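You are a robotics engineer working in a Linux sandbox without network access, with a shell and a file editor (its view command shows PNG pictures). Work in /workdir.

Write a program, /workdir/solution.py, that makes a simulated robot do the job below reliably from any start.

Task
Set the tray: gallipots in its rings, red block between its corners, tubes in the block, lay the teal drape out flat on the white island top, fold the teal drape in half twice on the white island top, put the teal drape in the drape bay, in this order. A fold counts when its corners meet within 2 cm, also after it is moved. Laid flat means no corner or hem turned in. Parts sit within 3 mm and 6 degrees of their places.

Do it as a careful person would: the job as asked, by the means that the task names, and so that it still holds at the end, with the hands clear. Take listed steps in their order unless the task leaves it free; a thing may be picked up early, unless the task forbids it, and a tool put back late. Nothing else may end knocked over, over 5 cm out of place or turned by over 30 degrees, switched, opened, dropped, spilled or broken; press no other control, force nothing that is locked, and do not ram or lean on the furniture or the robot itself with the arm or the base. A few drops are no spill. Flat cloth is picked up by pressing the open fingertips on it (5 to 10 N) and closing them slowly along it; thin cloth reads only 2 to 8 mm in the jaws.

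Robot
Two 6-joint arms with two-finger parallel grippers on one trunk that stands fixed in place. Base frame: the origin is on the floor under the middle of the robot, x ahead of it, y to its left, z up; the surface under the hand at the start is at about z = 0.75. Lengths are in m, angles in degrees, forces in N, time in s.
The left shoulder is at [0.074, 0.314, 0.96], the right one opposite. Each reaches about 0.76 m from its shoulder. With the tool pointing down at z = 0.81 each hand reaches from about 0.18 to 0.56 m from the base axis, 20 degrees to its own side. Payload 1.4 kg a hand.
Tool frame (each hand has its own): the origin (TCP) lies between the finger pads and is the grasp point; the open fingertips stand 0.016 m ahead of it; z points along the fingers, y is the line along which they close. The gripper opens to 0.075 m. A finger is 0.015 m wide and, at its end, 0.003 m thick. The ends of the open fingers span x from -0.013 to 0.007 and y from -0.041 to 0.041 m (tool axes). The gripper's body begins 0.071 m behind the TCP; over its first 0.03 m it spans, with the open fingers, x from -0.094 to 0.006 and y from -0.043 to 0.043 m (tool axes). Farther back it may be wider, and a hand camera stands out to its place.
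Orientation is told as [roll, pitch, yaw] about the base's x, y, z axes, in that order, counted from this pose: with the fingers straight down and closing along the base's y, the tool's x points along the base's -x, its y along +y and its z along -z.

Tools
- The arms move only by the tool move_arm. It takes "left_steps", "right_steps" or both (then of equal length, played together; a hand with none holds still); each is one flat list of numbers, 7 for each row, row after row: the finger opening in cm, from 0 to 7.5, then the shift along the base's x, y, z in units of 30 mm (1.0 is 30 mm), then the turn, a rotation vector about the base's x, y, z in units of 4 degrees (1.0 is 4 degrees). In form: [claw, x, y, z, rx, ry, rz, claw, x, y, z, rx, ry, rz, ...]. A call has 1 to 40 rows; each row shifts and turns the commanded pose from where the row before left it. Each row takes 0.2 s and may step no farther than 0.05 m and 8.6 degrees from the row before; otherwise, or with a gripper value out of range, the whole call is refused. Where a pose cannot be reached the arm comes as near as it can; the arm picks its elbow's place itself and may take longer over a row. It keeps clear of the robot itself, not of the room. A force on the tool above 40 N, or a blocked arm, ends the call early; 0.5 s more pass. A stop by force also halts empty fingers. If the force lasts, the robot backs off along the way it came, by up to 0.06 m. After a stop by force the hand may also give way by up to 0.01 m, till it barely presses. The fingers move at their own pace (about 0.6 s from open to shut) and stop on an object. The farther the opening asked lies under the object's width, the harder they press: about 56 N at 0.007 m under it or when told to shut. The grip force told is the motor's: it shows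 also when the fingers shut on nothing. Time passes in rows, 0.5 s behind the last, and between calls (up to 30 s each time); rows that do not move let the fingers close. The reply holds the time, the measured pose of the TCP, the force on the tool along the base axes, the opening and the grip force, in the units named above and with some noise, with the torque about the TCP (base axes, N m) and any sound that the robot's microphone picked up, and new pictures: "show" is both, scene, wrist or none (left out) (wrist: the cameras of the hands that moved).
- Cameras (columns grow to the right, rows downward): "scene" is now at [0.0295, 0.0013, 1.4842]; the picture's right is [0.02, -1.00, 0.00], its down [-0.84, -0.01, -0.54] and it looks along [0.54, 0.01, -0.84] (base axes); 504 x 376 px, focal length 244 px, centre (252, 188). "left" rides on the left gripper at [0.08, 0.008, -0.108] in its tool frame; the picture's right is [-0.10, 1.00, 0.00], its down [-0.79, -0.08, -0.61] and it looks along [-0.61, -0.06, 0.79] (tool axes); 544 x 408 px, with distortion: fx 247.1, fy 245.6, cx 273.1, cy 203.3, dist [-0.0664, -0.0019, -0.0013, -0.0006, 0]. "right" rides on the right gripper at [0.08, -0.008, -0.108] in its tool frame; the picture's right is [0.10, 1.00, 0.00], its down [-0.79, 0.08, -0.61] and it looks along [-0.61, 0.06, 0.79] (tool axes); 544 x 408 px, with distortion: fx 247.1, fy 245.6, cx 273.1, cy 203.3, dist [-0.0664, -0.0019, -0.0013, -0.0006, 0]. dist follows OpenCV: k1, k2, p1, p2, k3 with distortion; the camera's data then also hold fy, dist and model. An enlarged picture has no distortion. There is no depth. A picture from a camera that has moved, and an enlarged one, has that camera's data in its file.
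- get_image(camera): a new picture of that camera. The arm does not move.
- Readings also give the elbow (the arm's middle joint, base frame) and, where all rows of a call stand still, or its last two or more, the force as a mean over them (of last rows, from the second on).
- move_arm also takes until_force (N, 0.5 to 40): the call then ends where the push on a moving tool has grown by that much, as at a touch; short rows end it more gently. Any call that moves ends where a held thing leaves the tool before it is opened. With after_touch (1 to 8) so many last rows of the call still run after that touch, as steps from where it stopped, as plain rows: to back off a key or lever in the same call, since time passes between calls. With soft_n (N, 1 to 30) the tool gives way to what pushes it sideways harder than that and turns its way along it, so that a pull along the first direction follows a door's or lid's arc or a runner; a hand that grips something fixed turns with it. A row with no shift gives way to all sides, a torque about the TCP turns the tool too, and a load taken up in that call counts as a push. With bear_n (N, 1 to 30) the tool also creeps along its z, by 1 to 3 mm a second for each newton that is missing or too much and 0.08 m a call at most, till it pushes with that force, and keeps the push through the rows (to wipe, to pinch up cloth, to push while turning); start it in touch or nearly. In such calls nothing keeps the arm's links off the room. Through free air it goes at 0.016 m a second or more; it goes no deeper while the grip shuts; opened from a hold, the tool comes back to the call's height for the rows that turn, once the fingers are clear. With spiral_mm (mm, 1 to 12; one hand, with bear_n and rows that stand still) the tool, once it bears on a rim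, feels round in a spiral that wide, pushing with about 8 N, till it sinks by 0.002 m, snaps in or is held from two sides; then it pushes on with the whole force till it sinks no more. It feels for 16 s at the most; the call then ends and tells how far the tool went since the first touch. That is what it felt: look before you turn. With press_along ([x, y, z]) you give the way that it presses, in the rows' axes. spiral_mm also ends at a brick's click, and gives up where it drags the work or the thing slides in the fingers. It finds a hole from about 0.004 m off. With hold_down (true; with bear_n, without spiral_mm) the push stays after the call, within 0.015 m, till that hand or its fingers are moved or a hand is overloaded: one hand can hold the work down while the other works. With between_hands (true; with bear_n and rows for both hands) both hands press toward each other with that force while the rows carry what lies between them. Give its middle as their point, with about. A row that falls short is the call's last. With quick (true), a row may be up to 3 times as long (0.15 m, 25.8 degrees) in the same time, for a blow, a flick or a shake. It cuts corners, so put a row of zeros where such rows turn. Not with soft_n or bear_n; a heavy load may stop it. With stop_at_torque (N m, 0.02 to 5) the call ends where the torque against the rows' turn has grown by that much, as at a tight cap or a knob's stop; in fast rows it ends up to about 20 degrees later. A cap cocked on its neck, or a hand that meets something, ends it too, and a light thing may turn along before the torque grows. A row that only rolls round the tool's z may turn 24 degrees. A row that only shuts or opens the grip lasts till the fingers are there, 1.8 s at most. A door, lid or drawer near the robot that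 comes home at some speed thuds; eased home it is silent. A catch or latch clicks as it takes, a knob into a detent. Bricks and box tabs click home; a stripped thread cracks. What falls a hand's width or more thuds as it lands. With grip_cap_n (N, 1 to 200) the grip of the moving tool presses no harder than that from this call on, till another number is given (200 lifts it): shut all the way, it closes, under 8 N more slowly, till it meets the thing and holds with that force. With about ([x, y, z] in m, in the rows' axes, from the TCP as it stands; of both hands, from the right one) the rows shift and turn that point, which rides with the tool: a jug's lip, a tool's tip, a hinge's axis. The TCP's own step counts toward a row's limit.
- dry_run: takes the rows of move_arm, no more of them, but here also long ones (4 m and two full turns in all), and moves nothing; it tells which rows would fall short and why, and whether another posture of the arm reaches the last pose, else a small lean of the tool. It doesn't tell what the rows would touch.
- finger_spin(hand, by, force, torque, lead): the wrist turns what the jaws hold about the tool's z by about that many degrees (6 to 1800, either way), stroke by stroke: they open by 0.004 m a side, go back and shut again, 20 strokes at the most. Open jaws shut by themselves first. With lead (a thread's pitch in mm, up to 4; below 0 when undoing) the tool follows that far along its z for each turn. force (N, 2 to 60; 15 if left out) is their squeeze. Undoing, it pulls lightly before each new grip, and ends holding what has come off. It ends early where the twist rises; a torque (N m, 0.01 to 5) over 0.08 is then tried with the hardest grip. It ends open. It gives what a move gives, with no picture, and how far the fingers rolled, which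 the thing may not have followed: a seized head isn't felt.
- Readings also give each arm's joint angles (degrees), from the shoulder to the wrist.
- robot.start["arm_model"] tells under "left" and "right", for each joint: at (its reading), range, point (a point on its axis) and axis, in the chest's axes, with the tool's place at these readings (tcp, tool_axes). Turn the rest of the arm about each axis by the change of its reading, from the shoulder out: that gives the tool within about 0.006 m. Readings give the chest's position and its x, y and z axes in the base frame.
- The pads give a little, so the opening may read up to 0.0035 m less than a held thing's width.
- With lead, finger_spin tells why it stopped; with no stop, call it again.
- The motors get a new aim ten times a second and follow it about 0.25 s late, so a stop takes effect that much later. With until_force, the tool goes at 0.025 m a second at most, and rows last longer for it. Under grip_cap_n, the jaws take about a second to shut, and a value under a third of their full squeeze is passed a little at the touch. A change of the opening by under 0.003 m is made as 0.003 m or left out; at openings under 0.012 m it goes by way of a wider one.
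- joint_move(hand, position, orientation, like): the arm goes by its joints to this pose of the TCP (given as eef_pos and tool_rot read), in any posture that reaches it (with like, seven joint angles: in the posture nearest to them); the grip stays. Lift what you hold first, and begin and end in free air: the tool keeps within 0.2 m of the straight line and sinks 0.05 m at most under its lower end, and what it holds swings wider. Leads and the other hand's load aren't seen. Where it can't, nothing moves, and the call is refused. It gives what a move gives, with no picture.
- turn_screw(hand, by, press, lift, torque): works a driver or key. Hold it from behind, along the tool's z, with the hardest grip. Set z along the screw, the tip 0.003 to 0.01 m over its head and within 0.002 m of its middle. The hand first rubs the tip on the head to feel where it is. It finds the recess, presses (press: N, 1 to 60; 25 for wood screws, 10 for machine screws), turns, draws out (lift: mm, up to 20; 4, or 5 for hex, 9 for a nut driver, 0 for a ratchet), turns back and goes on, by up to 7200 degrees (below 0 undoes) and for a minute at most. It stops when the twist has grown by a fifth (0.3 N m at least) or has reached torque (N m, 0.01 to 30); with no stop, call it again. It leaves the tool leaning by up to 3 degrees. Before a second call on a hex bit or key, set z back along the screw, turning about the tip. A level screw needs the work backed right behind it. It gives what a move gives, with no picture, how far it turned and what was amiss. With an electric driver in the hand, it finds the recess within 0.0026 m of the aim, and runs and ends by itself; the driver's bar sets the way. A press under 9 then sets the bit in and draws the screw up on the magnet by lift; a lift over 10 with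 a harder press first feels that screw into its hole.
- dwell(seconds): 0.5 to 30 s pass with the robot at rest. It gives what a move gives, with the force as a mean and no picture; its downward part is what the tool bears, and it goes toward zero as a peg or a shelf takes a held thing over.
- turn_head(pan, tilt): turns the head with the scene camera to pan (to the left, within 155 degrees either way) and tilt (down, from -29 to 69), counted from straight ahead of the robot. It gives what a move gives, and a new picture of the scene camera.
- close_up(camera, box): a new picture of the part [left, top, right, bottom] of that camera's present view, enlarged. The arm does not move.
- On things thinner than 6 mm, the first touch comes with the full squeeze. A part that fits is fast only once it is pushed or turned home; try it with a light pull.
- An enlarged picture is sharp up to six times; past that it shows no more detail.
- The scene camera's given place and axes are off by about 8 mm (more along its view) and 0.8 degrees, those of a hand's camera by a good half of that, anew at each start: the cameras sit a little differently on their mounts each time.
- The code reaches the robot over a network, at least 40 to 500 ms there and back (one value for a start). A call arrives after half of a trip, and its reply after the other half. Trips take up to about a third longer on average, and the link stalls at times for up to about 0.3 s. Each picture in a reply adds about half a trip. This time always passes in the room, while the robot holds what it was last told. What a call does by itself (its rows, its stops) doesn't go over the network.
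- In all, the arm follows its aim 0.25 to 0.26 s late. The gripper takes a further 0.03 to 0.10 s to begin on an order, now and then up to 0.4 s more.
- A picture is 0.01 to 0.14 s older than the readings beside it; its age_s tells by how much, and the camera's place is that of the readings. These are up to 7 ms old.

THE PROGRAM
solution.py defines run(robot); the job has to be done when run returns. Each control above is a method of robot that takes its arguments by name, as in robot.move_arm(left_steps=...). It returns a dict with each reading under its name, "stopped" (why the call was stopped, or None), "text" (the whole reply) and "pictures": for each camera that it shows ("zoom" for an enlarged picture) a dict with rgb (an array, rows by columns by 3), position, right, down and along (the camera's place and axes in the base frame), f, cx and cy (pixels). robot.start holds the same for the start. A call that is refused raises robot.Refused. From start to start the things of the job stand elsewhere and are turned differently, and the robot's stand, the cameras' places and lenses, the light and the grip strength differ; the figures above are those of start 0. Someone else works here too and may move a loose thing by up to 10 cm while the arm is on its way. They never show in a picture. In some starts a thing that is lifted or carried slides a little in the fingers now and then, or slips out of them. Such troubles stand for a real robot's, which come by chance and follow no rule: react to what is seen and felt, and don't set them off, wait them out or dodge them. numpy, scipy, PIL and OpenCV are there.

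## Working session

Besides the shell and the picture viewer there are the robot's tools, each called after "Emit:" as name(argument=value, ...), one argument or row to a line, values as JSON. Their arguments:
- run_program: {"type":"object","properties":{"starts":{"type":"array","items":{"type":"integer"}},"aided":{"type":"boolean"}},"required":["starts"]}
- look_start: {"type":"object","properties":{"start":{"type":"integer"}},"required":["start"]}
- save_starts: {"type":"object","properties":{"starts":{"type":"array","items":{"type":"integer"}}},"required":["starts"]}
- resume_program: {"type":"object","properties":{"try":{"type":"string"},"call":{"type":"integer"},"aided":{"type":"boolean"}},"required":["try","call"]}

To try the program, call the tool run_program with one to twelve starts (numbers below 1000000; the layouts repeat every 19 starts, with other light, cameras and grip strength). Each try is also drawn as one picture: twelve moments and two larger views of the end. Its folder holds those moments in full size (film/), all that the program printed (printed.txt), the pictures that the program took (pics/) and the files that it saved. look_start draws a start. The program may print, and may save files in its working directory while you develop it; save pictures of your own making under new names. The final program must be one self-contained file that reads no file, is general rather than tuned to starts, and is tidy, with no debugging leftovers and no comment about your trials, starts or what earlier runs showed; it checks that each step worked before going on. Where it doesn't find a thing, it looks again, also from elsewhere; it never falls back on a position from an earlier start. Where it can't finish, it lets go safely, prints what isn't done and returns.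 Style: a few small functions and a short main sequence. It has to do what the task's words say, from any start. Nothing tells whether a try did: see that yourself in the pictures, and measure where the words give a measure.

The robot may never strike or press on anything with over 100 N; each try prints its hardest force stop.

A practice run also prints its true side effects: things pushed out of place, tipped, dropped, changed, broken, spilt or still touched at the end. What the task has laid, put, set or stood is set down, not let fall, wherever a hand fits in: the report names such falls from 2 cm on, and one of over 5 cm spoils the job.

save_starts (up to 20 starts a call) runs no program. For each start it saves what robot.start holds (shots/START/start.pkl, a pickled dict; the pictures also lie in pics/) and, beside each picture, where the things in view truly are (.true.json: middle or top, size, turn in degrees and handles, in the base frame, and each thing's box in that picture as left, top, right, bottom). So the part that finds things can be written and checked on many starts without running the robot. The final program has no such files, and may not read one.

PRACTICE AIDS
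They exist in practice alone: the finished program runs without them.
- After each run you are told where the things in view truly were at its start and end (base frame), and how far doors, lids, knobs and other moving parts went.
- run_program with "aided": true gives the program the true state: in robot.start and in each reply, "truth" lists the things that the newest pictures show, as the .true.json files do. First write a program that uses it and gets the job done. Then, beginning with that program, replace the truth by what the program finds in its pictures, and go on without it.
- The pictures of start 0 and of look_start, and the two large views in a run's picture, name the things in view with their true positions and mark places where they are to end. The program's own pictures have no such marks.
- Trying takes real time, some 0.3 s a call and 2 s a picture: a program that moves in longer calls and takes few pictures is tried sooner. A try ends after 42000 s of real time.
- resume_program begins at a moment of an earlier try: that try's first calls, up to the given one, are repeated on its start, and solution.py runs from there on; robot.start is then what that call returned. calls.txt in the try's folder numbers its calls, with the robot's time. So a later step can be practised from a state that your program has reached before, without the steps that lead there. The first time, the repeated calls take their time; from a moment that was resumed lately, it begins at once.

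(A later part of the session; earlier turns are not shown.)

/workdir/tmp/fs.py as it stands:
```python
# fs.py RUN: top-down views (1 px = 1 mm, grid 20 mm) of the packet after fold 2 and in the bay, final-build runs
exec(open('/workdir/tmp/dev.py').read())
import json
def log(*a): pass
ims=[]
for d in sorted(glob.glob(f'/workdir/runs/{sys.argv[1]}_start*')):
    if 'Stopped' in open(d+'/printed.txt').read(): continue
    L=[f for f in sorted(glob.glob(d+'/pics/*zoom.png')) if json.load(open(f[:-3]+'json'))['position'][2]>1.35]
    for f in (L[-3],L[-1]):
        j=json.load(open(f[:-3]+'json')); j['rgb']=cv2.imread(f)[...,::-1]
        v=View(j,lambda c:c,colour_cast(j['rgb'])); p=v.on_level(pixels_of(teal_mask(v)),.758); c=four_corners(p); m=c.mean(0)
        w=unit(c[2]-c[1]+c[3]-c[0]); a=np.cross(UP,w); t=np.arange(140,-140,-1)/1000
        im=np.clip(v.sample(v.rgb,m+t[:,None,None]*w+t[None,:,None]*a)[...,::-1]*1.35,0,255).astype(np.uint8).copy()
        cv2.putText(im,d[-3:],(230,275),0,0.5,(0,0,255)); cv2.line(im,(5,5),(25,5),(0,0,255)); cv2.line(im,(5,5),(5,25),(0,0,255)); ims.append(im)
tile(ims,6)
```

```bash
cd /workdir && cmp solution.py tmp/final_l.py && echo same && python3 tmp/fs.py 183 && wc -l solution.py
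```

```text
same
2107 solution.py
```

View /workdir/tmp/m.png

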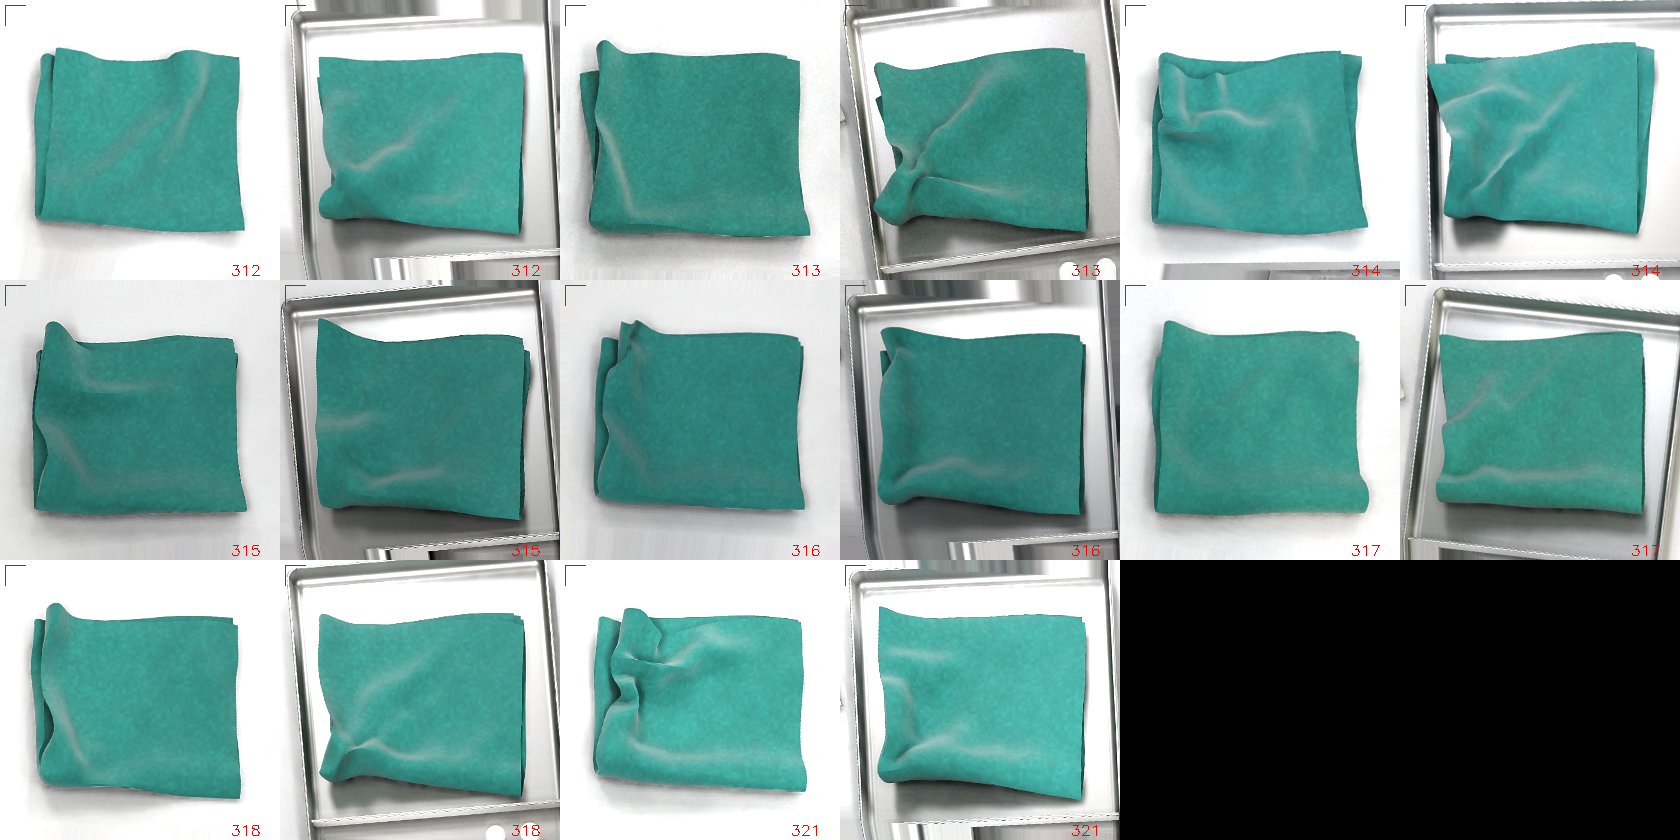

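```bash
cd /workdir && grep -n "^def " dev/p5*.py dev/p6*.py && sed -n '/^def make_room/,/^def run/p' solution.py
```

```text
dev/p5_drape.py:58:def look_at_hem(rig, hold, tilt):
dev/p5_drape.py:72:def scoop(rig, hold):
dev/p5_drape.py:109:def gather(rig, hold, slant):
dev/p5_drape.py:137:def lower_finger(hold, tilt, along, inward, up, opening=OPEN):
dev/p5_drape.py:144:def easiest_tilt(rig, hold, steps):
dev/p5_drape.py:151:def face_corner(rig, hold, last_step):
dev/p5_drape.py:163:def slip_under(rig, hold, holder, depth, space):
dev/p5_drape.py:192:def raised(hold, height):
dev/p5_drape.py:197:def run_to_corner(rig, hold, holder, steps):
dev/p5_drape.py:212:def take_corner(rig, hold, holder, lift, space):
dev/p5_drape.py:229:def carry(rig, ways, tilts=None, speed=0.12, push=(0, 0, 0)):
dev/p5_drape.py:249:def settle_tips(rig, ends):
dev/p5_drape.py:256:def let_go(rig, ends, opening=0.06, stroke=()):
dev/p5_drape.py:265:def leave(rig, ways, speed):
dev/p5_drape.py:276:def rest(rig, arms):
dev/p5_drape.py:283:def touch_cloth(rig, arm, point, force, opening=0.012, yaw=None, lean=0, roll=0):
dev/p5_drape.py:294:def lift_fingers(rig, holds):
dev/p5_drape.py:298:def slide_cloth(rig, arm, point, shift):
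dev/p5_drape.py:311:def within_reach(rig):
dev/p5_drape.py:326:def spread(rig, tray, clear):
dev/p5_drape.py:355:def draw_out(rig, arm, corners, length, inset, farthest):
dev/p5_drape.py:364:def lay_flat(rig, tray):
dev/p5_drape.py:377:def far_corner(view, hold, guess, doubts):
dev/p5_drape.py:384:def near_holds(rig, reach, yaw=-90):
dev/p5_drape.py:501:def check_size(rig, sides, play, fault):
dev/p5_drape.py:506:def flip_hem(rig, spot, way, clear):
dev/p5_drape.py:521:def unroll_hem(rig, margin, contrast):
dev/p5_drape.py:540:def fold_once(rig, tray):
dev/p5_drape.py:553:def left_bound(tray):
dev/p5_drape.py:558:def turn_strip(rig, tray):
dev/p5_drape.py:575:def make_room(rig, tray):
dev/p5_drape.py:585:def take_end(rig):
dev/p5_drape.py:608:def fold_again(rig, tray):
dev/p5_drape.py:630:def stow(rig, tray):
dev/p6_main.py:5:def set_down(rig):
dev/p6_main.py:13:def clear_hands(rig):
dev/p6_main.py:31:def attempt(rig, tray, step):
dev/p6_main.py:42:def run(robot):
def make_room(rig, tray):
    """Slides the turned strip away, so that both hands fit in at its near end."""
    corners = four_corners(survey_drape(rig))
    shift = [min(0.43, tray[0, 3] + 0.11) - corners[:2, 0].min(), left_bound(tray) - 0.085 - corners[0, 1], 0]
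    slide_cloth(rig, rig.right, corners.mean(0) - [0, 0.016, 0], shift)
    rest(rig, [rig.right])
    draw_out(rig, rig.right, four_corners(survey_drape(rig))[:3], STRIP[1], [0.06, 0.045], 0.05)
    check_size(rig, STRIP, 0.04, "the first fold came apart as the drape was turned")


def take_end(rig):
    """Takes both corners at the near end of the strip by their faces: each hand holds the end up for the other."""
    holds = left, right = near_holds(rig, 0.012, -45)
    corners, right.yaw = [hold.corner for hold in holds], 90
    gather(rig, left, 30)
    carry(rig, {left: [raised(left, height) for height in (0.02, 0.035, 0.046)]},
          [(-55, 42, 0), (-72, 48, 0), (-90, 60, -12)], 0.1)
    take_corner(rig, right, left, 0.045, 0.026)
    carry(rig, {left: [raised(left, 0.035), raised(left, 0.012) - left.inward * 0.012],
                right: [raised(right, 0.025), raised(right, 0.04)]},
          [[(-70, 36, 0), (90, 36, 30)], [(-45, 30, 0), (90, 54, 0)]], 0.08)
    let_go(rig, {left: left.tip}, 0.05)
    left.yaw = -90
    take_corner(rig, left, right, 0.044, 0.042)
    left.reach = max(0.036, apart(*corners) - right.reach - apart(left.tip, right.tip) - 0.022)
    for hold in holds:
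        hold.corner = np.mean(corners, 0) - hold.along * STRIP[1] / 2
        hold.start = level(hold.corner + hold.along * hold.reach + hold.inward * right.reach, TOP)
    return holds


def fold_again(rig, tray):
    make_room(rig, tray)
    tilts = [[(-90, 24, roll), (90, 42, roll)] for roll in (24, 0, -24, -36)]
    try:
        holds = take_end(rig)
    except Failed as trouble:
        raise Slipped(trouble) from None
    fold = Fold(rig, holds, holds[1:], DRAPE[1], [(0.001, 0.043), (0.002, 0.011)])
    fold.feel(tilts[:3])
    fold.draw_up(0.46, tilts[1:2] * 4)
    fold.home_in(tilts[1:])
    ends = fold.ends(0.018)
    ends[holds[0]] += fold.way * 0.012    # takes up slack, so that the left corner falls forwards
    let_go(rig, ends, 0.04, [(0.02, 0.022), (0.035, 0.037)])
    unroll_hem(rig, margin=0.085, contrast=0.19)
    points = survey_drape(rig)
    if is_notched(points) or not has_size(points, DRAPE[::-1] / 2, 0.032):
        raise Failed("the corners of the second fold do not meet")


def stow(rig, tray):
    """Slides the packet beside the bay, and draws it over the rim by the corner where its creases meet."""
    corners = four_corners(survey_drape(rig))
    slide_cloth(rig, rig.right, corners.mean(0), level(placed(tray, BAY + [-0.01, -0.2, 0]), CLOTH) - corners[0])
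    rest(rig, [rig.right])
    hold = near_holds(rig, 0.014, -45)[0]
    gather(rig, hold, 42)
    hold.inward = tray[:3, 0]
    path = placed(tray, BAY + [[0.035, -0.19, 0.04], [0.07, -0.125, 0.05], [0.045, -0.02, 0.04], [0.005, 0.058, 0.03],
                               [-0.073, 0.094, 0.014]])
    carry(rig, {hold: path}, [(yaw, 24, 0) for yaw in (-58, -78, -74, -65, -54)], 0.08)
    let_go(rig, {hold: path[-1]})
    points = placed(np.linalg.inv(tray), survey_drape(rig)) - BAY
    if np.abs(points[:, :2]).max() > BAY_HALF + 0.025:
        raise Failed("the drape does not lie within its bay")
    if is_notched(points):
        raise Failed("the drape's corners came apart as it was moved")


# ---------------------------------------------------------------- the job

def set_down(rig):
    holding = [arm for arm in rig.arms if arm.opening == 0 and arm.width > EMPTY]
    if holding:
        ends = {arm: [shifted(arm.pose, UP * min(0, TOP + 0.028 - arm.point[2]))] for arm in holding}
        rig.move(ends, 0.06, until_force=15)
        rig.grip(holding, min(OPEN, holding[0].width + 0.04), 2)


def clear_hands(rig):
    """Sets down whatever the hands hold, and takes them clear."""
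    for step in (lambda: set_down(rig), lambda: withdraw(rig, rig.right), lambda: withdraw(rig, rig.left)):
        try:
            step()
        except (Failed, rig.robot.Refused):
            for arm in rig.arms:
                arm.aim = arm.angles


JOB = [("set the tray", set_tray),
       ("lay the drape out flat", lay_flat),
       ("fold the drape in half", fold_once),
       ("turn it for the second fold", turn_strip),
       ("fold it in half again", fold_again),
       ("put the drape in its bay", stow)]


def attempt(rig, tray, step):
    """Takes a step, and begins it anew with clear hands if something gets away."""
    for _ in range(2):
        try:
            return step(rig, tray)
        except Slipped:
            clear_hands(rig)
    return step(rig, tray)


def run(robot):
```

Emit:
run_program(
  starts=[322,323,324,325,326,327,328,329,330,331],
)

```text
start 322: the program ran to its end; ended at 666 s after 427 calls; force stops 0; side effects: none; picture: runs/184_start322/film.png
truly, at the start (base frame, m): steel gallipot middle [0.264, 0.394, 0.765], turned 2.0 degrees; steel gallipot middle [0.339, 0.383, 0.765], turned -96.0 degrees; red tube block middle [0.463, 0.364, 0.764], turned -113.0 degrees; flushing tube middle [0.559, 0.379, 0.794], turned -73.0 degrees; flushing tube middle [0.601, 0.392, 0.794], turned -73.0 degrees; teal drape middle [0.411, -0.253, 0.756], its own corners [[0.267, -0.152, 0.751], [0.363, -0.491, 0.751], [0.529, -0.342, 0.751], [0.439, -0.018, 0.751]], 48% lying open; white island top top [0.475, -0.165, 0.75], turned -90.0 degrees; drape bay top [0.486, 0.18, 0.754], turned -90.0 degrees; transfer tray middle [0.428, 0.18, 0.76], turned -90.0 degrees; island labels drawer middle [0.36,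 0.115, 0.617], slid to 0.0 (shut 0.0, open 0.361); white tube stand middle [0.58, 0.386, 0.763], turned -73.0 degrees
truly, at the end (base frame, m): steel gallipot middle [0.3, 0.268, 0.769], turned -21.0 degrees; steel gallipot middle [0.299, 0.198, 0.769], turned -112.0 degrees; red tube block middle [0.299, 0.106, 0.768], turned -90.0 degrees; flushing tube middle [0.299, 0.09, 0.799], turned -130.0 degrees; flushing tube middle [0.3, 0.122, 0.799], turned -131.0 degrees; teal drape middle [0.478, 0.186, 0.76], its own corners [[0.552, 0.082, 0.756], [0.56, 0.083, 0.757], [0.549, 0.077, 0.76], [0.556, 0.084, 0.755]], 26% lying open; white island top top [0.475, -0.165, 0.75], turned -90.0 degrees; drape bay top [0.486, 0.18, 0.754], turned -90.0 degrees; island denuding drawer middle [0.36, -0.495, 0.617], slid to 0.0 (shut 0.0, open 0.361); yellow carry incubator lid middle [0.329, -0.905, 0.913], turned to -0.0 degrees (shut 0.0, open 95.0); yellow carry incubator middle [0.34, -0.905, 0.838], turned 90.0 degrees
truly, parts that move: island labels drawer slides from 0 (shut) to 361 (open) mm: 0 at the start, 0 to 0 on the way, 0 at the end; island denuding drawer slides from 0 (shut) to 361 (open) mm: 0 at the start, 0 to 0 on the way, 0 at the end; yellow carry incubator lid turns from 0 (shut) to 95 (open) degrees: -0 at the start, -0 to -0 on the way, -0 at the end; island tissue drawer slides from 0 (shut) to 361 (open) mm: 0 at the start, 0 to 0 on the way, 0 at the end; island blocks drawer slides from 0 (shut) to 361 (open) mm: 0 at the start, 0 to 0 on the way, 0 at the end; island fourth cable flap turns from 0 (shut) to 95 (open) degrees: -0 at the start, -0 to -0 on the way, -0 at the end; island third cable flap turns from 0 (shut) to 95 (open) degrees: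 -0 at the start, -0 to -0 on the way, -0 at the end

start 323: the program ran to its end; ended at 717 s after 464 calls; force stops 0; side effects: none; picture: runs/184_start323/film.png
truly, at the start (base frame, m): steel gallipot middle [0.287, 0.375, 0.765], turned -32.0 degrees; steel gallipot middle [0.36, 0.375, 0.765], turned -90.0 degrees; red tube block middle [0.425, 0.362, 0.764], turned -100.0 degrees; flushing tube middle [0.519, 0.37, 0.794], turned -107.0 degrees; flushing tube middle [0.561, 0.357, 0.794], turned -107.0 degrees; teal drape middle [0.434, -0.245, 0.756], its own corners [[0.354, -0.088, 0.751], [0.28, -0.433, 0.751], [0.496, -0.38, 0.751], [0.569, -0.05, 0.751]], 48% lying open; white island top top [0.475, -0.165, 0.75], turned -90.0 degrees; drape bay top [0.486, 0.18, 0.754], turned -90.0 degrees; transfer tray middle [0.428, 0.18, 0.76], turned -90.0 degrees; white tube stand middle [0.54, 0.363, 0.763], turned -107.0 degrees; island labels drawer middle [0.36, 0.115, 0.617], slid to 0.0 (shut 0.0, open 0.361)
truly, at the end (base frame, m): steel gallipot middle [0.3, 0.198, 0.769], turned -47.0 degrees; steel gallipot middle [0.299, 0.268, 0.77], turned -105.0 degrees; red tube block middle [0.301, 0.105, 0.768], turned -90.0 degrees; flushing tube middle [0.301, 0.089, 0.799], turned -167.0 degrees; flushing tube middle [0.301, 0.121, 0.799], turned -163.0 degrees; teal drape middle [0.485, 0.183, 0.759], its own corners [[0.568, 0.078, 0.757], [0.572, 0.082, 0.757], [0.556, 0.083, 0.762], [0.567, 0.084, 0.755]], 25% lying open; white island top top [0.475, -0.165, 0.75], turned -90.0 degrees; drape bay top [0.486, 0.18, 0.754], turned -90.0 degrees; island denuding drawer middle [0.36, -0.495, 0.617], slid to 0.0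 (shut 0.0, open 0.361); yellow carry incubator lid middle [0.329, -0.905, 0.913], turned to -0.0 degrees (shut 0.0, open 95.0); yellow carry incubator middle [0.34, -0.905, 0.838], turned 90.0 degrees; white tube stand middle [0.536, 0.363, 0.763], turned -107.0 degrees
truly, parts that move: island labels drawer slides from 0 (shut) to 361 (open) mm: 0 at the start, 0 to 0 on the way, 0 at the end; island denuding drawer slides from 0 (shut) to 361 (open) mm: 0 at the start, 0 to 0 on the way, 0 at the end; yellow carry incubator lid turns from 0 (shut) to 95 (open) degrees: -0 at the start, -0 to -0 on the way, -0 at the end; island tissue drawer slides from 0 (shut) to 361 (open) mm: 0 at the start, 0 to 0 on the way, 0 at the end; island fourth cable flap turns from 0 (shut) to 95 (open) degrees: -0 at the start, -0 to -0 on the way, -0 at the end; island blocks drawer slides from 0 (shut) to 361 (open) mm: 0 at the start, 0 to 0 on the way, 0 at the end; yellow carry incubator power switch turns from -11 (shut) to 11 (open) degrees: -11 at the start, -11 to -11 on the way, -11 at the end; island third cable flap turns from 0 (shut) to 95 (open) degrees: -0 at the start, -0 to -0 on the way, -0 at the end

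start 324: the program ran to its end; ended at 651 s after 430 calls; force stops 0; side effects: none; picture: runs/184_start324/film.png
truly, at the start (base frame, m): steel gallipot middle [0.282, 0.377, 0.765], turned 84.0 degrees; steel gallipot middle [0.344, 0.351, 0.765], turned -84.0 degrees; red tube block middle [0.429, 0.376, 0.764], turned -93.0 degrees; flushing tube middle [0.496, 0.386, 0.794], turned -88.0 degrees; flushing tube middle [0.54, 0.387, 0.794], turned -88.0 degrees; teal drape middle [0.413, -0.225, 0.756], its own corners [[0.325, -0.072, 0.751], [0.269, -0.42, 0.751], [0.482, -0.356, 0.751], [0.538, -0.023, 0.752]], 47% lying open; white island top top [0.475, -0.165, 0.75], turned -90.0 degrees; drape bay top [0.486, 0.18, 0.754], turned -90.0 degrees; transfer tray middle [0.428, 0.18, 0.76], turned -90.0 degrees; white tube stand middle [0.518, 0.387, 0.763], turned -88.0 degrees; island labels drawer middle [0.36, 0.115, 0.617], slid to 0.0 (shut 0.0, open 0.361)
truly, at the end (base frame, m): steel gallipot middle [0.3, 0.269, 0.769], turned 65.0 degrees; steel gallipot middle [0.299, 0.199, 0.769], turned -119.0 degrees; red tube block middle [0.3, 0.105, 0.768], turned -91.0 degrees; flushing tube middle [0.3, 0.09, 0.799], turned -149.0 degrees; flushing tube middle [0.3, 0.121, 0.799], turned -148.0 degrees; teal drape middle [0.487, 0.191, 0.76], its own corners [[0.576, 0.098, 0.756], [0.579, 0.092, 0.757], [0.575, 0.098, 0.761], [0.567, 0.095, 0.755]], 25% lying open; white island top top [0.475, -0.165, 0.75], turned -90.0 degrees; drape bay top [0.486, 0.18, 0.754], turned -90.0 degrees; island denuding drawer middle [0.36, -0.495, 0.617], slid to 0.0 (shut 0.0, open 0.361); yellow carry incubator lid middle [0.329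, -0.905, 0.913], turned to -0.0 degrees (shut 0.0, open 95.0); white tube stand middle [0.516, 0.387, 0.763], turned -88.0 degrees; yellow carry incubator middle [0.34, -0.905, 0.838], turned 90.0 degrees; yellow carry incubator power switch middle [0.472, -0.843, 0.807], turned to -11.0 degrees (shut -11.0, open 11.0)
truly, parts that move: island labels drawer slides from 0 (shut) to 361 (open) mm: 0 at the start, 0 to 0 on the way, 0 at the end; island denuding drawer slides from 0 (shut) to 361 (open) mm: 0 at the start, 0 to 0 on the way, 0 at the end; yellow carry incubator lid turns from 0 (shut) to 95 (open) degrees: -0 at the start, -0 to -0 on the way, -0 at the end; island tissue drawer slides from 0 (shut) to 361 (open) mm: 0 at the start, 0 to 0 on the way, 0 at the end; island blocks drawer slides from 0 (shut) to 361 (open) mm: 0 at the start, 0 to 0 on the way, 0 at the end; island fourth cable flap turns from 0 (shut) to 95 (open) degrees: -0 at the start, -0 to -0 on the way, -0 at the end; island third cable flap turns from 0 (shut) to 95 (open) degrees: -0 at the start, -0 to -0 on the way, -0 at the end; yellow carry incubator power switch turns from -11 (shut) to 11 (open) degrees: -11 at the start, -11 to -11 on the way, -11 at the end

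start 325: the program ran to its end; ended at 697 s after 419 calls; force stops 0; side effects: none; picture: runs/184_start325/film.png
truly, at the start (base frame, m): steel gallipot middle [0.286, 0.352, 0.765], turned -104.0 degrees; steel gallipot middle [0.37, 0.327, 0.765], turned -84.0 degrees; red tube block middle [0.484, 0.326, 0.764], turned -111.0 degrees; flushing tube middle [0.573, 0.314, 0.794], turned -62.0 degrees; flushing tube middle [0.612, 0.335, 0.794], turned -62.0 degrees; teal drape middle [0.353, -0.274, 0.756], its own corners [[0.236, -0.142, 0.751], [0.249, -0.494, 0.751], [0.446, -0.39, 0.751], [0.435, -0.053, 0.751]], 48% lying open; white island top top [0.475, -0.215, 0.75], turned -90.0 degrees; drape bay top [0.486, 0.13, 0.754], turned -90.0 degrees; transfer tray middle [0.428, 0.13, 0.76], turned -90.0 degrees; island labels drawer middle [0.36, 0.065, 0.617], slid to 0.0 (shut 0.0, open 0.361); white tube stand middle [0.593, 0.324, 0.763], turned -62.0 degrees
truly, at the end (base frame, m): steel gallipot middle [0.299, 0.218, 0.769], turned -117.0 degrees; steel gallipot middle [0.299, 0.148, 0.769], turned -89.0 degrees; red tube block middle [0.3, 0.056, 0.768], turned -91.0 degrees; flushing tube middle [0.3, 0.04, 0.799], turned -114.0 degrees; flushing tube middle [0.3, 0.072, 0.799], turned -115.0 degrees; teal drape middle [0.481, 0.135, 0.762], its own corners [[0.568, 0.027, 0.762], [0.562, 0.051, 0.76], [0.559, 0.063, 0.769], [0.571, 0.035, 0.755]], 24% lying open; white island top top [0.475, -0.215, 0.75], turned -90.0 degrees; drape bay top [0.486, 0.13, 0.754], turned -90.0 degrees; island denuding drawer middle [0.36, -0.545, 0.617], slid to 0.0 (shut 0.0, open 0.361)
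truly, parts that move: island labels drawer slides from 0 (shut) to 361 (open) mm: 0 at the start, 0 to 0 on the way, 0 at the end; island denuding drawer slides from 0 (shut) to 361 (open) mm: 0 at the start, 0 to 0 on the way, 0 at the end; yellow carry incubator lid turns from 0 (shut) to 95 (open) degrees: -0 at the start, -0 to -0 on the way, -0 at the end; island tissue drawer slides from 0 (shut) to 361 (open) mm: 0 at the start, 0 to 0 on the way, 0 at the end; island blocks drawer slides from 0 (shut) to 361 (open) mm: 0 at the start, 0 to 0 on the way, 0 at the end; island fourth cable flap turns from 0 (shut) to 95 (open) degrees: -0 at the start, -0 to -0 on the way, -0 at the end; island third cable flap turns from 0 (shut) to 95 (open) degrees: -0 at the start, -0 to -0 on the way, -0 at the end

start 326: the program ran to its end; ended at 684 s after 417 calls; force stops 0; side effects: none; picture: runs/184_start326/film.png
truly, at the start (base frame, m): steel gallipot middle [0.314, 0.423, 0.765], turned 122.0 degrees; steel gallipot middle [0.399, 0.449, 0.765], turned -63.0 degrees; red tube block middle [0.531, 0.421, 0.764], turned -99.0 degrees; flushing tube middle [0.629, 0.447, 0.794], turned -86.0 degrees; flushing tube middle [0.673, 0.45, 0.794], turned -86.0 degrees; teal drape middle [0.429, -0.178, 0.756], its own corners [[0.363, -0.015, 0.751], [0.259, -0.352, 0.751], [0.479, -0.318, 0.751], [0.58, 0.004, 0.751]], 47% lying open; white island top top [0.525, -0.115, 0.75], turned -90.0 degrees; drape bay top [0.536, 0.23, 0.754], turned -90.0 degrees; transfer tray middle [0.478, 0.23, 0.76], turned -90.0 degrees; island labels drawer middle [0.41, 0.165, 0.617], slid to 0.0 (shut 0.0, open 0.361)
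truly, at the end (base frame, m): steel gallipot middle [0.351, 0.248, 0.769], turned 93.0 degrees; steel gallipot middle [0.351, 0.318, 0.769], turned -88.0 degrees; red tube block middle [0.35, 0.155, 0.768], turned -91.0 degrees; flushing tube middle [0.35, 0.139, 0.799], turned -152.0 degrees; flushing tube middle [0.35, 0.171, 0.799], turned -148.0 degrees; teal drape middle [0.519, 0.235, 0.761], its own corners [[0.596, 0.134, 0.756], [0.595, 0.127, 0.758], [0.588, 0.123, 0.759], [0.589, 0.123, 0.755]], 24% lying open; white island top top [0.525, -0.115, 0.75], turned -90.0 degrees; drape bay top [0.536, 0.23, 0.754], turned -90.0 degrees; yellow carry incubator lid middle [0.379, -0.855, 0.913], turned to -0.0 degrees (shut 0.0, open 95.0); yellow carry incubator middle [0.39, -0.855, 0.838], turned 90.0 degrees; island denuding drawer middle [0.41, -0.445, 0.617], slid to 0.0 (shut 0.0, open 0.361); yellow carry incubator power switch middle [0.522, -0.793, 0.807], turned to -11.0 degrees (shut -11.0, open 11.0); yellow carry incubator latch middle [0.497, -0.855, 0.933], turned to 0.0 degrees (shut 0.0, open 90.0); transfer tray middle [0.478, 0.23, 0.76], turned -90.0 degrees
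truly, parts that move: island labels drawer slides from 0 (shut) to 361 (open) mm: 0 at the start, 0 to 0 on the way, 0 at the end; island denuding drawer slides from 0 (shut) to 361 (open) mm: 0 at the start, 0 to 0 on the way, 0 at the end; yellow carry incubator lid turns from 0 (shut) to 95 (open) degrees: -0 at the start, -0 to -0 on the way, -0 at the end; island tissue drawer slides from 0 (shut) to 361 (open) mm: 0 at the start, 0 to 0 on the way, 0 at the end; yellow carry incubator latch turns from 0 (shut) to 90 (open) degrees: 0 at the start, 0 to 0 on the way, 0 at the end; island blocks drawer slides from 0 (shut) to 361 (open) mm: 0 at the start, 0 to 0 on the way, 0 at the end; yellow carry incubator power switch turns from -11 (shut) to 11 (open) degrees: -11 at the start, -11 to -11 on the way, -11 at the end; island fourth cable flap turns from 0 (shut) to 95 (open) degrees: -0 at the start, -0 to -0 on the way, -0 at the end

start 327: the program ran to its end; ended at 631 s after 390 calls; force stops 0; side effects: none; picture: runs/184_start327/film.png
truly, at the start (base frame, m): steel gallipot middle [0.306, 0.308, 0.765], turned -158.0 degrees; steel gallipot middle [0.438, 0.328, 0.765], turned -105.0 degrees; red tube block middle [0.497, 0.331, 0.764], turned -91.0 degrees; flushing tube middle [0.553, 0.345, 0.794], turned -90.0 degrees; flushing tube middle [0.597, 0.345, 0.794], turned -90.0 degrees; teal drape middle [0.443, -0.259, 0.756], its own corners [[0.305, -0.148, 0.751], [0.378, -0.493, 0.751], [0.554, -0.357, 0.751], [0.486, -0.026, 0.751]], 47% lying open; white island top top [0.525, -0.215, 0.75], turned -90.0 degrees; drape bay top [0.536, 0.13, 0.754], turned -90.0 degrees; transfer tray middle [0.478, 0.13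, 0.76], turned -90.0 degrees; white tube stand middle [0.575, 0.345, 0.763], turned -90.0 degrees; island labels drawer middle [0.41, 0.065, 0.617], slid to 0.0 (shut 0.0, open 0.361)
truly, at the end (base frame, m): steel gallipot middle [0.35, 0.149, 0.769], turned -162.0 degrees; steel gallipot middle [0.35, 0.219, 0.769], turned -110.0 degrees; red tube block middle [0.35, 0.056, 0.768], turned -90.0 degrees; flushing tube middle [0.351, 0.041, 0.799], turned -146.0 degrees; flushing tube middle [0.35, 0.072, 0.799], turned -145.0 degrees; teal drape middle [0.53, 0.145, 0.763], its own corners [[0.61, 0.046, 0.756], [0.615, 0.043, 0.757], [0.606, 0.04, 0.76], [0.605, 0.042, 0.755]], 23% lying open; white island top top [0.525, -0.215, 0.75], turned -90.0 degrees; drape bay top [0.536, 0.13, 0.754], turned -90.0 degrees; island denuding drawer middle [0.41, -0.545, 0.617], slid to 0.0 (shut 0.0, open 0.361)
truly, parts that move: island labels drawer slides from 0 (shut) to 361 (open) mm: 0 at the start, 0 to 0 on the way, 0 at the end; island denuding drawer slides from 0 (shut) to 361 (open) mm: 0 at the start, 0 to 0 on the way, 0 at the end; island tissue drawer slides from 0 (shut) to 361 (open) mm: 0 at the start, 0 to 0 on the way, 0 at the end; island blocks drawer slides from 0 (shut) to 361 (open) mm: 0 at the start, 0 to 0 on the way, 0 at the end; island fourth cable flap turns from 0 (shut) to 95 (open) degrees: -0 at the start, -0 to -0 on the way, -0 at the end; island third cable flap turns from 0 (shut) to 95 (open) degrees: -0 at the start, -0 to -0 on the way, -0 at the end

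start 328: the program ran to its end; ended at 688 s after 477 calls; force stops 0; side effects: none; picture: runs/184_start328/film.png
truly, at the start (base frame, m): steel gallipot middle [0.297, 0.436, 0.765], turned -108.0 degrees; steel gallipot middle [0.391, 0.409, 0.765], turned -100.0 degrees; red tube block middle [0.505, 0.425, 0.764], turned -90.0 degrees; flushing tube middle [0.578, 0.427, 0.794], turned -68.0 degrees; flushing tube middle [0.619, 0.443, 0.794], turned -68.0 degrees; teal drape middle [0.461, -0.187, 0.756], its own corners [[0.399, -0.021, 0.751], [0.286, -0.355, 0.751], [0.508, -0.327, 0.751], [0.617, -0.009, 0.751]], 48% lying open; white island top top [0.525, -0.115, 0.75], turned -90.0 degrees; drape bay top [0.536, 0.23, 0.754], turned -90.0 degrees; transfer tray middle [0.478, 0.23, 0.76], turned -90.0 degrees; island labels drawer middle [0.41, 0.165, 0.617], slid to 0.0 (shut 0.0, open 0.361)
truly, at the end (base frame, m): steel gallipot middle [0.35, 0.317, 0.769], turned -137.0 degrees; steel gallipot middle [0.351, 0.247, 0.769], turned -117.0 degrees; red tube block middle [0.349, 0.156, 0.768], turned -90.0 degrees; flushing tube middle [0.349, 0.14, 0.799], turned -129.0 degrees; flushing tube middle [0.349, 0.172, 0.799], turned -131.0 degrees; teal drape middle [0.525, 0.238, 0.761], its own corners [[0.604, 0.134, 0.757], [0.606, 0.132, 0.758], [0.597, 0.134, 0.76], [0.604, 0.137, 0.755]], 24% lying open; white island top top [0.525, -0.115, 0.75], turned -90.0 degrees; drape bay top [0.536, 0.23, 0.754], turned -90.0 degrees; yellow carry incubator lid middle [0.379, -0.855, 0.913], turned to -0.0 degrees (shut 0.0, open 95.0); yellow carry incubator middle [0.39, -0.855, 0.838], turned 90.0 degrees; island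 denuding drawer middle [0.41, -0.445, 0.617], slid to 0.0 (shut 0.0, open 0.361)
truly, parts that move: island labels drawer slides from 0 (shut) to 361 (open) mm: 0 at the start, 0 to 0 on the way, 0 at the end; island denuding drawer slides from 0 (shut) to 361 (open) mm: 0 at the start, 0 to 0 on the way, 0 at the end; yellow carry incubator lid turns from 0 (shut) to 95 (open) degrees: -0 at the start, -0 to -0 on the way, -0 at the end; island tissue drawer slides from 0 (shut) to 361 (open) mm: 0 at the start, 0 to 0 on the way, 0 at the end; island fourth cable flap turns from 0 (shut) to 95 (open) degrees: -0 at the start, -0 to -0 on the way, -0 at the end; island blocks drawer slides from 0 (shut) to 361 (open) mm: 0 at the start, 0 to 0 on the way, 0 at the end; island third cable flap turns from 0 (shut) to 95 (open) degrees: -0 at the start, -0 to -0 on the way, -0 at the end

start 329: the program ran to its end; ended at 678 s after 398 calls; force stops 0; side effects: none; picture: runs/184_start329/film.png
truly, at the start (base frame, m): steel gallipot middle [0.335, 0.45, 0.765], turned -66.0 degrees; steel gallipot middle [0.407, 0.444, 0.765], turned -100.0 degrees; red tube block middle [0.478, 0.443, 0.764], turned -91.0 degrees; flushing tube middle [0.542, 0.437, 0.794], turned -93.0 degrees; flushing tube middle [0.586, 0.435, 0.794], turned -93.0 degrees; teal drape middle [0.432, -0.176, 0.756], its own corners [[0.348, -0.021, 0.751], [0.283, -0.368, 0.751], [0.497, -0.309, 0.751], [0.562, 0.022, 0.751]], 48% lying open; white island top top [0.525, -0.115, 0.75], turned -90.0 degrees; drape bay top [0.536, 0.23, 0.754], turned -90.0 degrees; transfer tray middle [0.478, 0.23, 0.76], turned -90.0 degrees; white tube stand middle [0.564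, 0.436, 0.763], turned -93.0 degrees; island labels drawer middle [0.41, 0.165, 0.617], slid to 0.0 (shut 0.0, open 0.361)
truly, at the end (base frame, m): steel gallipot middle [0.351, 0.248, 0.769], turned -95.0 degrees; steel gallipot middle [0.351, 0.318, 0.769], turned -123.0 degrees; red tube block middle [0.349, 0.156, 0.768], turned -90.0 degrees; flushing tube middle [0.349, 0.14, 0.799], turned -159.0 degrees; flushing tube middle [0.349, 0.172, 0.799], turned -156.0 degrees; teal drape middle [0.526, 0.238, 0.76], its own corners [[0.602, 0.127, 0.757], [0.602, 0.134, 0.758], [0.596, 0.135, 0.76], [0.595, 0.121, 0.755]], 25% lying open; white island top top [0.525, -0.115, 0.75], turned -90.0 degrees; drape bay top [0.536, 0.23, 0.754], turned -90.0 degrees; yellow carry incubator lid middle [0.379, -0.855, 0.913], turned to -0.0 degrees (shut 0.0, open 95.0); island denuding drawer middle [0.41, -0.445, 0.617], slid to 0.0 (shut 0.0, open 0.361); yellow carry incubator middle [0.39, -0.855, 0.838], turned 90.0 degrees; white tube stand middle [0.563, 0.436, 0.763], turned -93.0 degrees
truly, parts that move: island labels drawer slides from 0 (shut) to 361 (open) mm: 0 at the start, 0 to 0 on the way, 0 at the end; island denuding drawer slides from 0 (shut) to 361 (open) mm: 0 at the start, 0 to 0 on the way, 0 at the end; yellow carry incubator lid turns from 0 (shut) to 95 (open) degrees: -0 at the start, -0 to -0 on the way, -0 at the end; island tissue drawer slides from 0 (shut) to 361 (open) mm: 0 at the start, 0 to 0 on the way, 0 at the end; island blocks drawer slides from 0 (shut) to 361 (open) mm: 0 at the start, 0 to 0 on the way, 0 at the end; island fourth cable flap turns from 0 (shut) to 95 (open) degrees: -0 at the start, -0 to -0 on the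 way, -0 at the end; island third cable flap turns from 0 (shut) to 95 (open) degrees: -0 at the start, -0 to -0 on the way, -0 at the end

start 330: the program ran to its end; ended at 610 s after 394 calls; force stops 0; side effects: none; picture: runs/184_start330/film.png
truly, at the start (base frame, m): steel gallipot middle [0.292, 0.447, 0.765], turned -98.0 degrees; steel gallipot middle [0.354, 0.402, 0.765], turned -90.0 degrees; red tube block middle [0.469, 0.431, 0.764], turned -92.0 degrees; flushing tube middle [0.595, 0.449, 0.794], turned -102.0 degrees; flushing tube middle [0.638, 0.44, 0.794], turned -102.0 degrees; teal drape middle [0.428, -0.198, 0.756], its own corners [[0.322, -0.057, 0.751], [0.308, -0.41, 0.751], [0.512, -0.32, 0.751], [0.527, 0.017, 0.751]], 47% lying open; white island top top [0.525, -0.115, 0.75], turned -90.0 degrees; drape bay top [0.536, 0.23, 0.754], turned -90.0 degrees; transfer tray middle [0.478, 0.23, 0.76], turned -90.0 degrees
truly, at the end (base frame, m): steel gallipot middle [0.35, 0.318, 0.77], turned -132.0 degrees; steel gallipot middle [0.35, 0.248, 0.77], turned -107.0 degrees; red tube block middle [0.35, 0.155, 0.768], turned -91.0 degrees; flushing tube middle [0.35, 0.14, 0.799], turned -169.0 degrees; flushing tube middle [0.35, 0.172, 0.799], turned -167.0 degrees; teal drape middle [0.524, 0.237, 0.761], its own corners [[0.607, 0.135, 0.756], [0.612, 0.137, 0.757], [0.603, 0.135, 0.76], [0.601, 0.134, 0.755]], 24% lying open; white island top top [0.525, -0.115, 0.75], turned -90.0 degrees; drape bay top [0.536, 0.23, 0.754], turned -90.0 degrees; yellow carry incubator lid middle [0.379, -0.855, 0.913], turned to -0.0 degrees (shut 0.0, open 95.0); island denuding drawer middle [0.41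, -0.445, 0.617], slid to 0.0 (shut 0.0, open 0.361); yellow carry incubator middle [0.39, -0.855, 0.838], turned 90.0 degrees
truly, parts that move: island denuding drawer slides from 0 (shut) to 361 (open) mm: 0 at the start, 0 to 0 on the way, 0 at the end; yellow carry incubator lid turns from 0 (shut) to 95 (open) degrees: -0 at the start, -0 to -0 on the way, -0 at the end; island labels drawer slides from 0 (shut) to 361 (open) mm: 0 at the start, 0 to 0 on the way, 0 at the end; island tissue drawer slides from 0 (shut) to 361 (open) mm: 0 at the start, 0 to 0 on the way, 0 at the end; island blocks drawer slides from 0 (shut) to 361 (open) mm: 0 at the start, 0 to 0 on the way, 0 at the end; island fourth cable flap turns from 0 (shut) to 95 (open) degrees: -0 at the start, -0 to -0 on the way, -0 at the end; island third cable flap turns from 0 (shut) to 95 (open) degrees: -0 at the start, -0 to -0 on the way, -0 at the end

start 331: the program ran to its end; ended at 583 s after 389 calls; force stops 0; side effects: none; picture: runs/184_start331/film.png
truly, at the start (base frame, m): steel gallipot middle [0.248, 0.361, 0.765], turned -91.0 degrees; steel gallipot middle [0.371, 0.371, 0.765], turned -70.0 degrees; red tube block middle [0.494, 0.393, 0.764], turned -120.0 degrees; flushing tube middle [0.58, 0.377, 0.794], turned -67.0 degrees; flushing tube middle [0.621, 0.395, 0.794], turned -67.0 degrees; teal drape middle [0.418, -0.247, 0.756], its own corners [[0.322, -0.099, 0.751], [0.283, -0.45, 0.751], [0.492, -0.375, 0.751], [0.533, -0.041, 0.751]], 48% lying open; white island top top [0.475, -0.165, 0.75], turned -90.0 degrees; drape bay top [0.486, 0.18, 0.754], turned -90.0 degrees; transfer tray middle [0.428, 0.18, 0.76], turned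 -90.0 degrees; white tube stand middle [0.6, 0.386, 0.763], turned -67.0 degrees; island labels drawer middle [0.36, 0.115, 0.617], slid to 0.0 (shut 0.0, open 0.361)
truly, at the end (base frame, m): steel gallipot middle [0.299, 0.198, 0.769], turned -107.0 degrees; steel gallipot middle [0.299, 0.268, 0.769], turned -82.0 degrees; red tube block middle [0.299, 0.106, 0.768], turned -90.0 degrees; flushing tube middle [0.3, 0.09, 0.799], turned -124.0 degrees; flushing tube middle [0.299, 0.122, 0.799], turned -125.0 degrees; teal drape middle [0.483, 0.194, 0.761], its own corners [[0.574, 0.097, 0.756], [0.57, 0.098, 0.758], [0.562, 0.093, 0.76], [0.57, 0.093, 0.755]], 24% lying open; white island top top [0.475, -0.165, 0.75], turned -90.0 degrees; drape bay top [0.486, 0.18, 0.754], turned -90.0 degrees; island denuding drawer middle [0.36, -0.495, 0.617], slid to 0.0 (shut 0.0, open 0.361); yellow carry incubator lid middle [0.329, -0.905, 0.913], turned to -0.0 degrees (shut 0.0, open 95.0); yellow carry incubator middle [0.34, -0.905, 0.838], turned 90.0 degrees
truly, parts that move: island labels drawer slides from 0 (shut) to 361 (open) mm: 0 at the start, 0 to 0 on the way, 0 at the end; island denuding drawer slides from 0 (shut) to 361 (open) mm: 0 at the start, 0 to 0 on the way, 0 at the end; yellow carry incubator lid turns from 0 (shut) to 95 (open) degrees: -0 at the start, -0 to -0 on the way, -0 at the end; island tissue drawer slides from 0 (shut) to 361 (open) mm: 0 at the start, 0 to 0 on the way, 0 at the end; island blocks drawer slides from 0 (shut) to 361 (open) mm: 0 at the start, 0 to 0 on the way, 0 at the end; island fourth cable flap turns from 0 (shut) to 95 (open) degrees: -0 at the start, -0 to -0 on the way, -0 at the end; island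 third cable flap turns from 0 (shut) to 95 (open) degrees: -0 at the start, -0 to -0 on the way, -0 at the end
```

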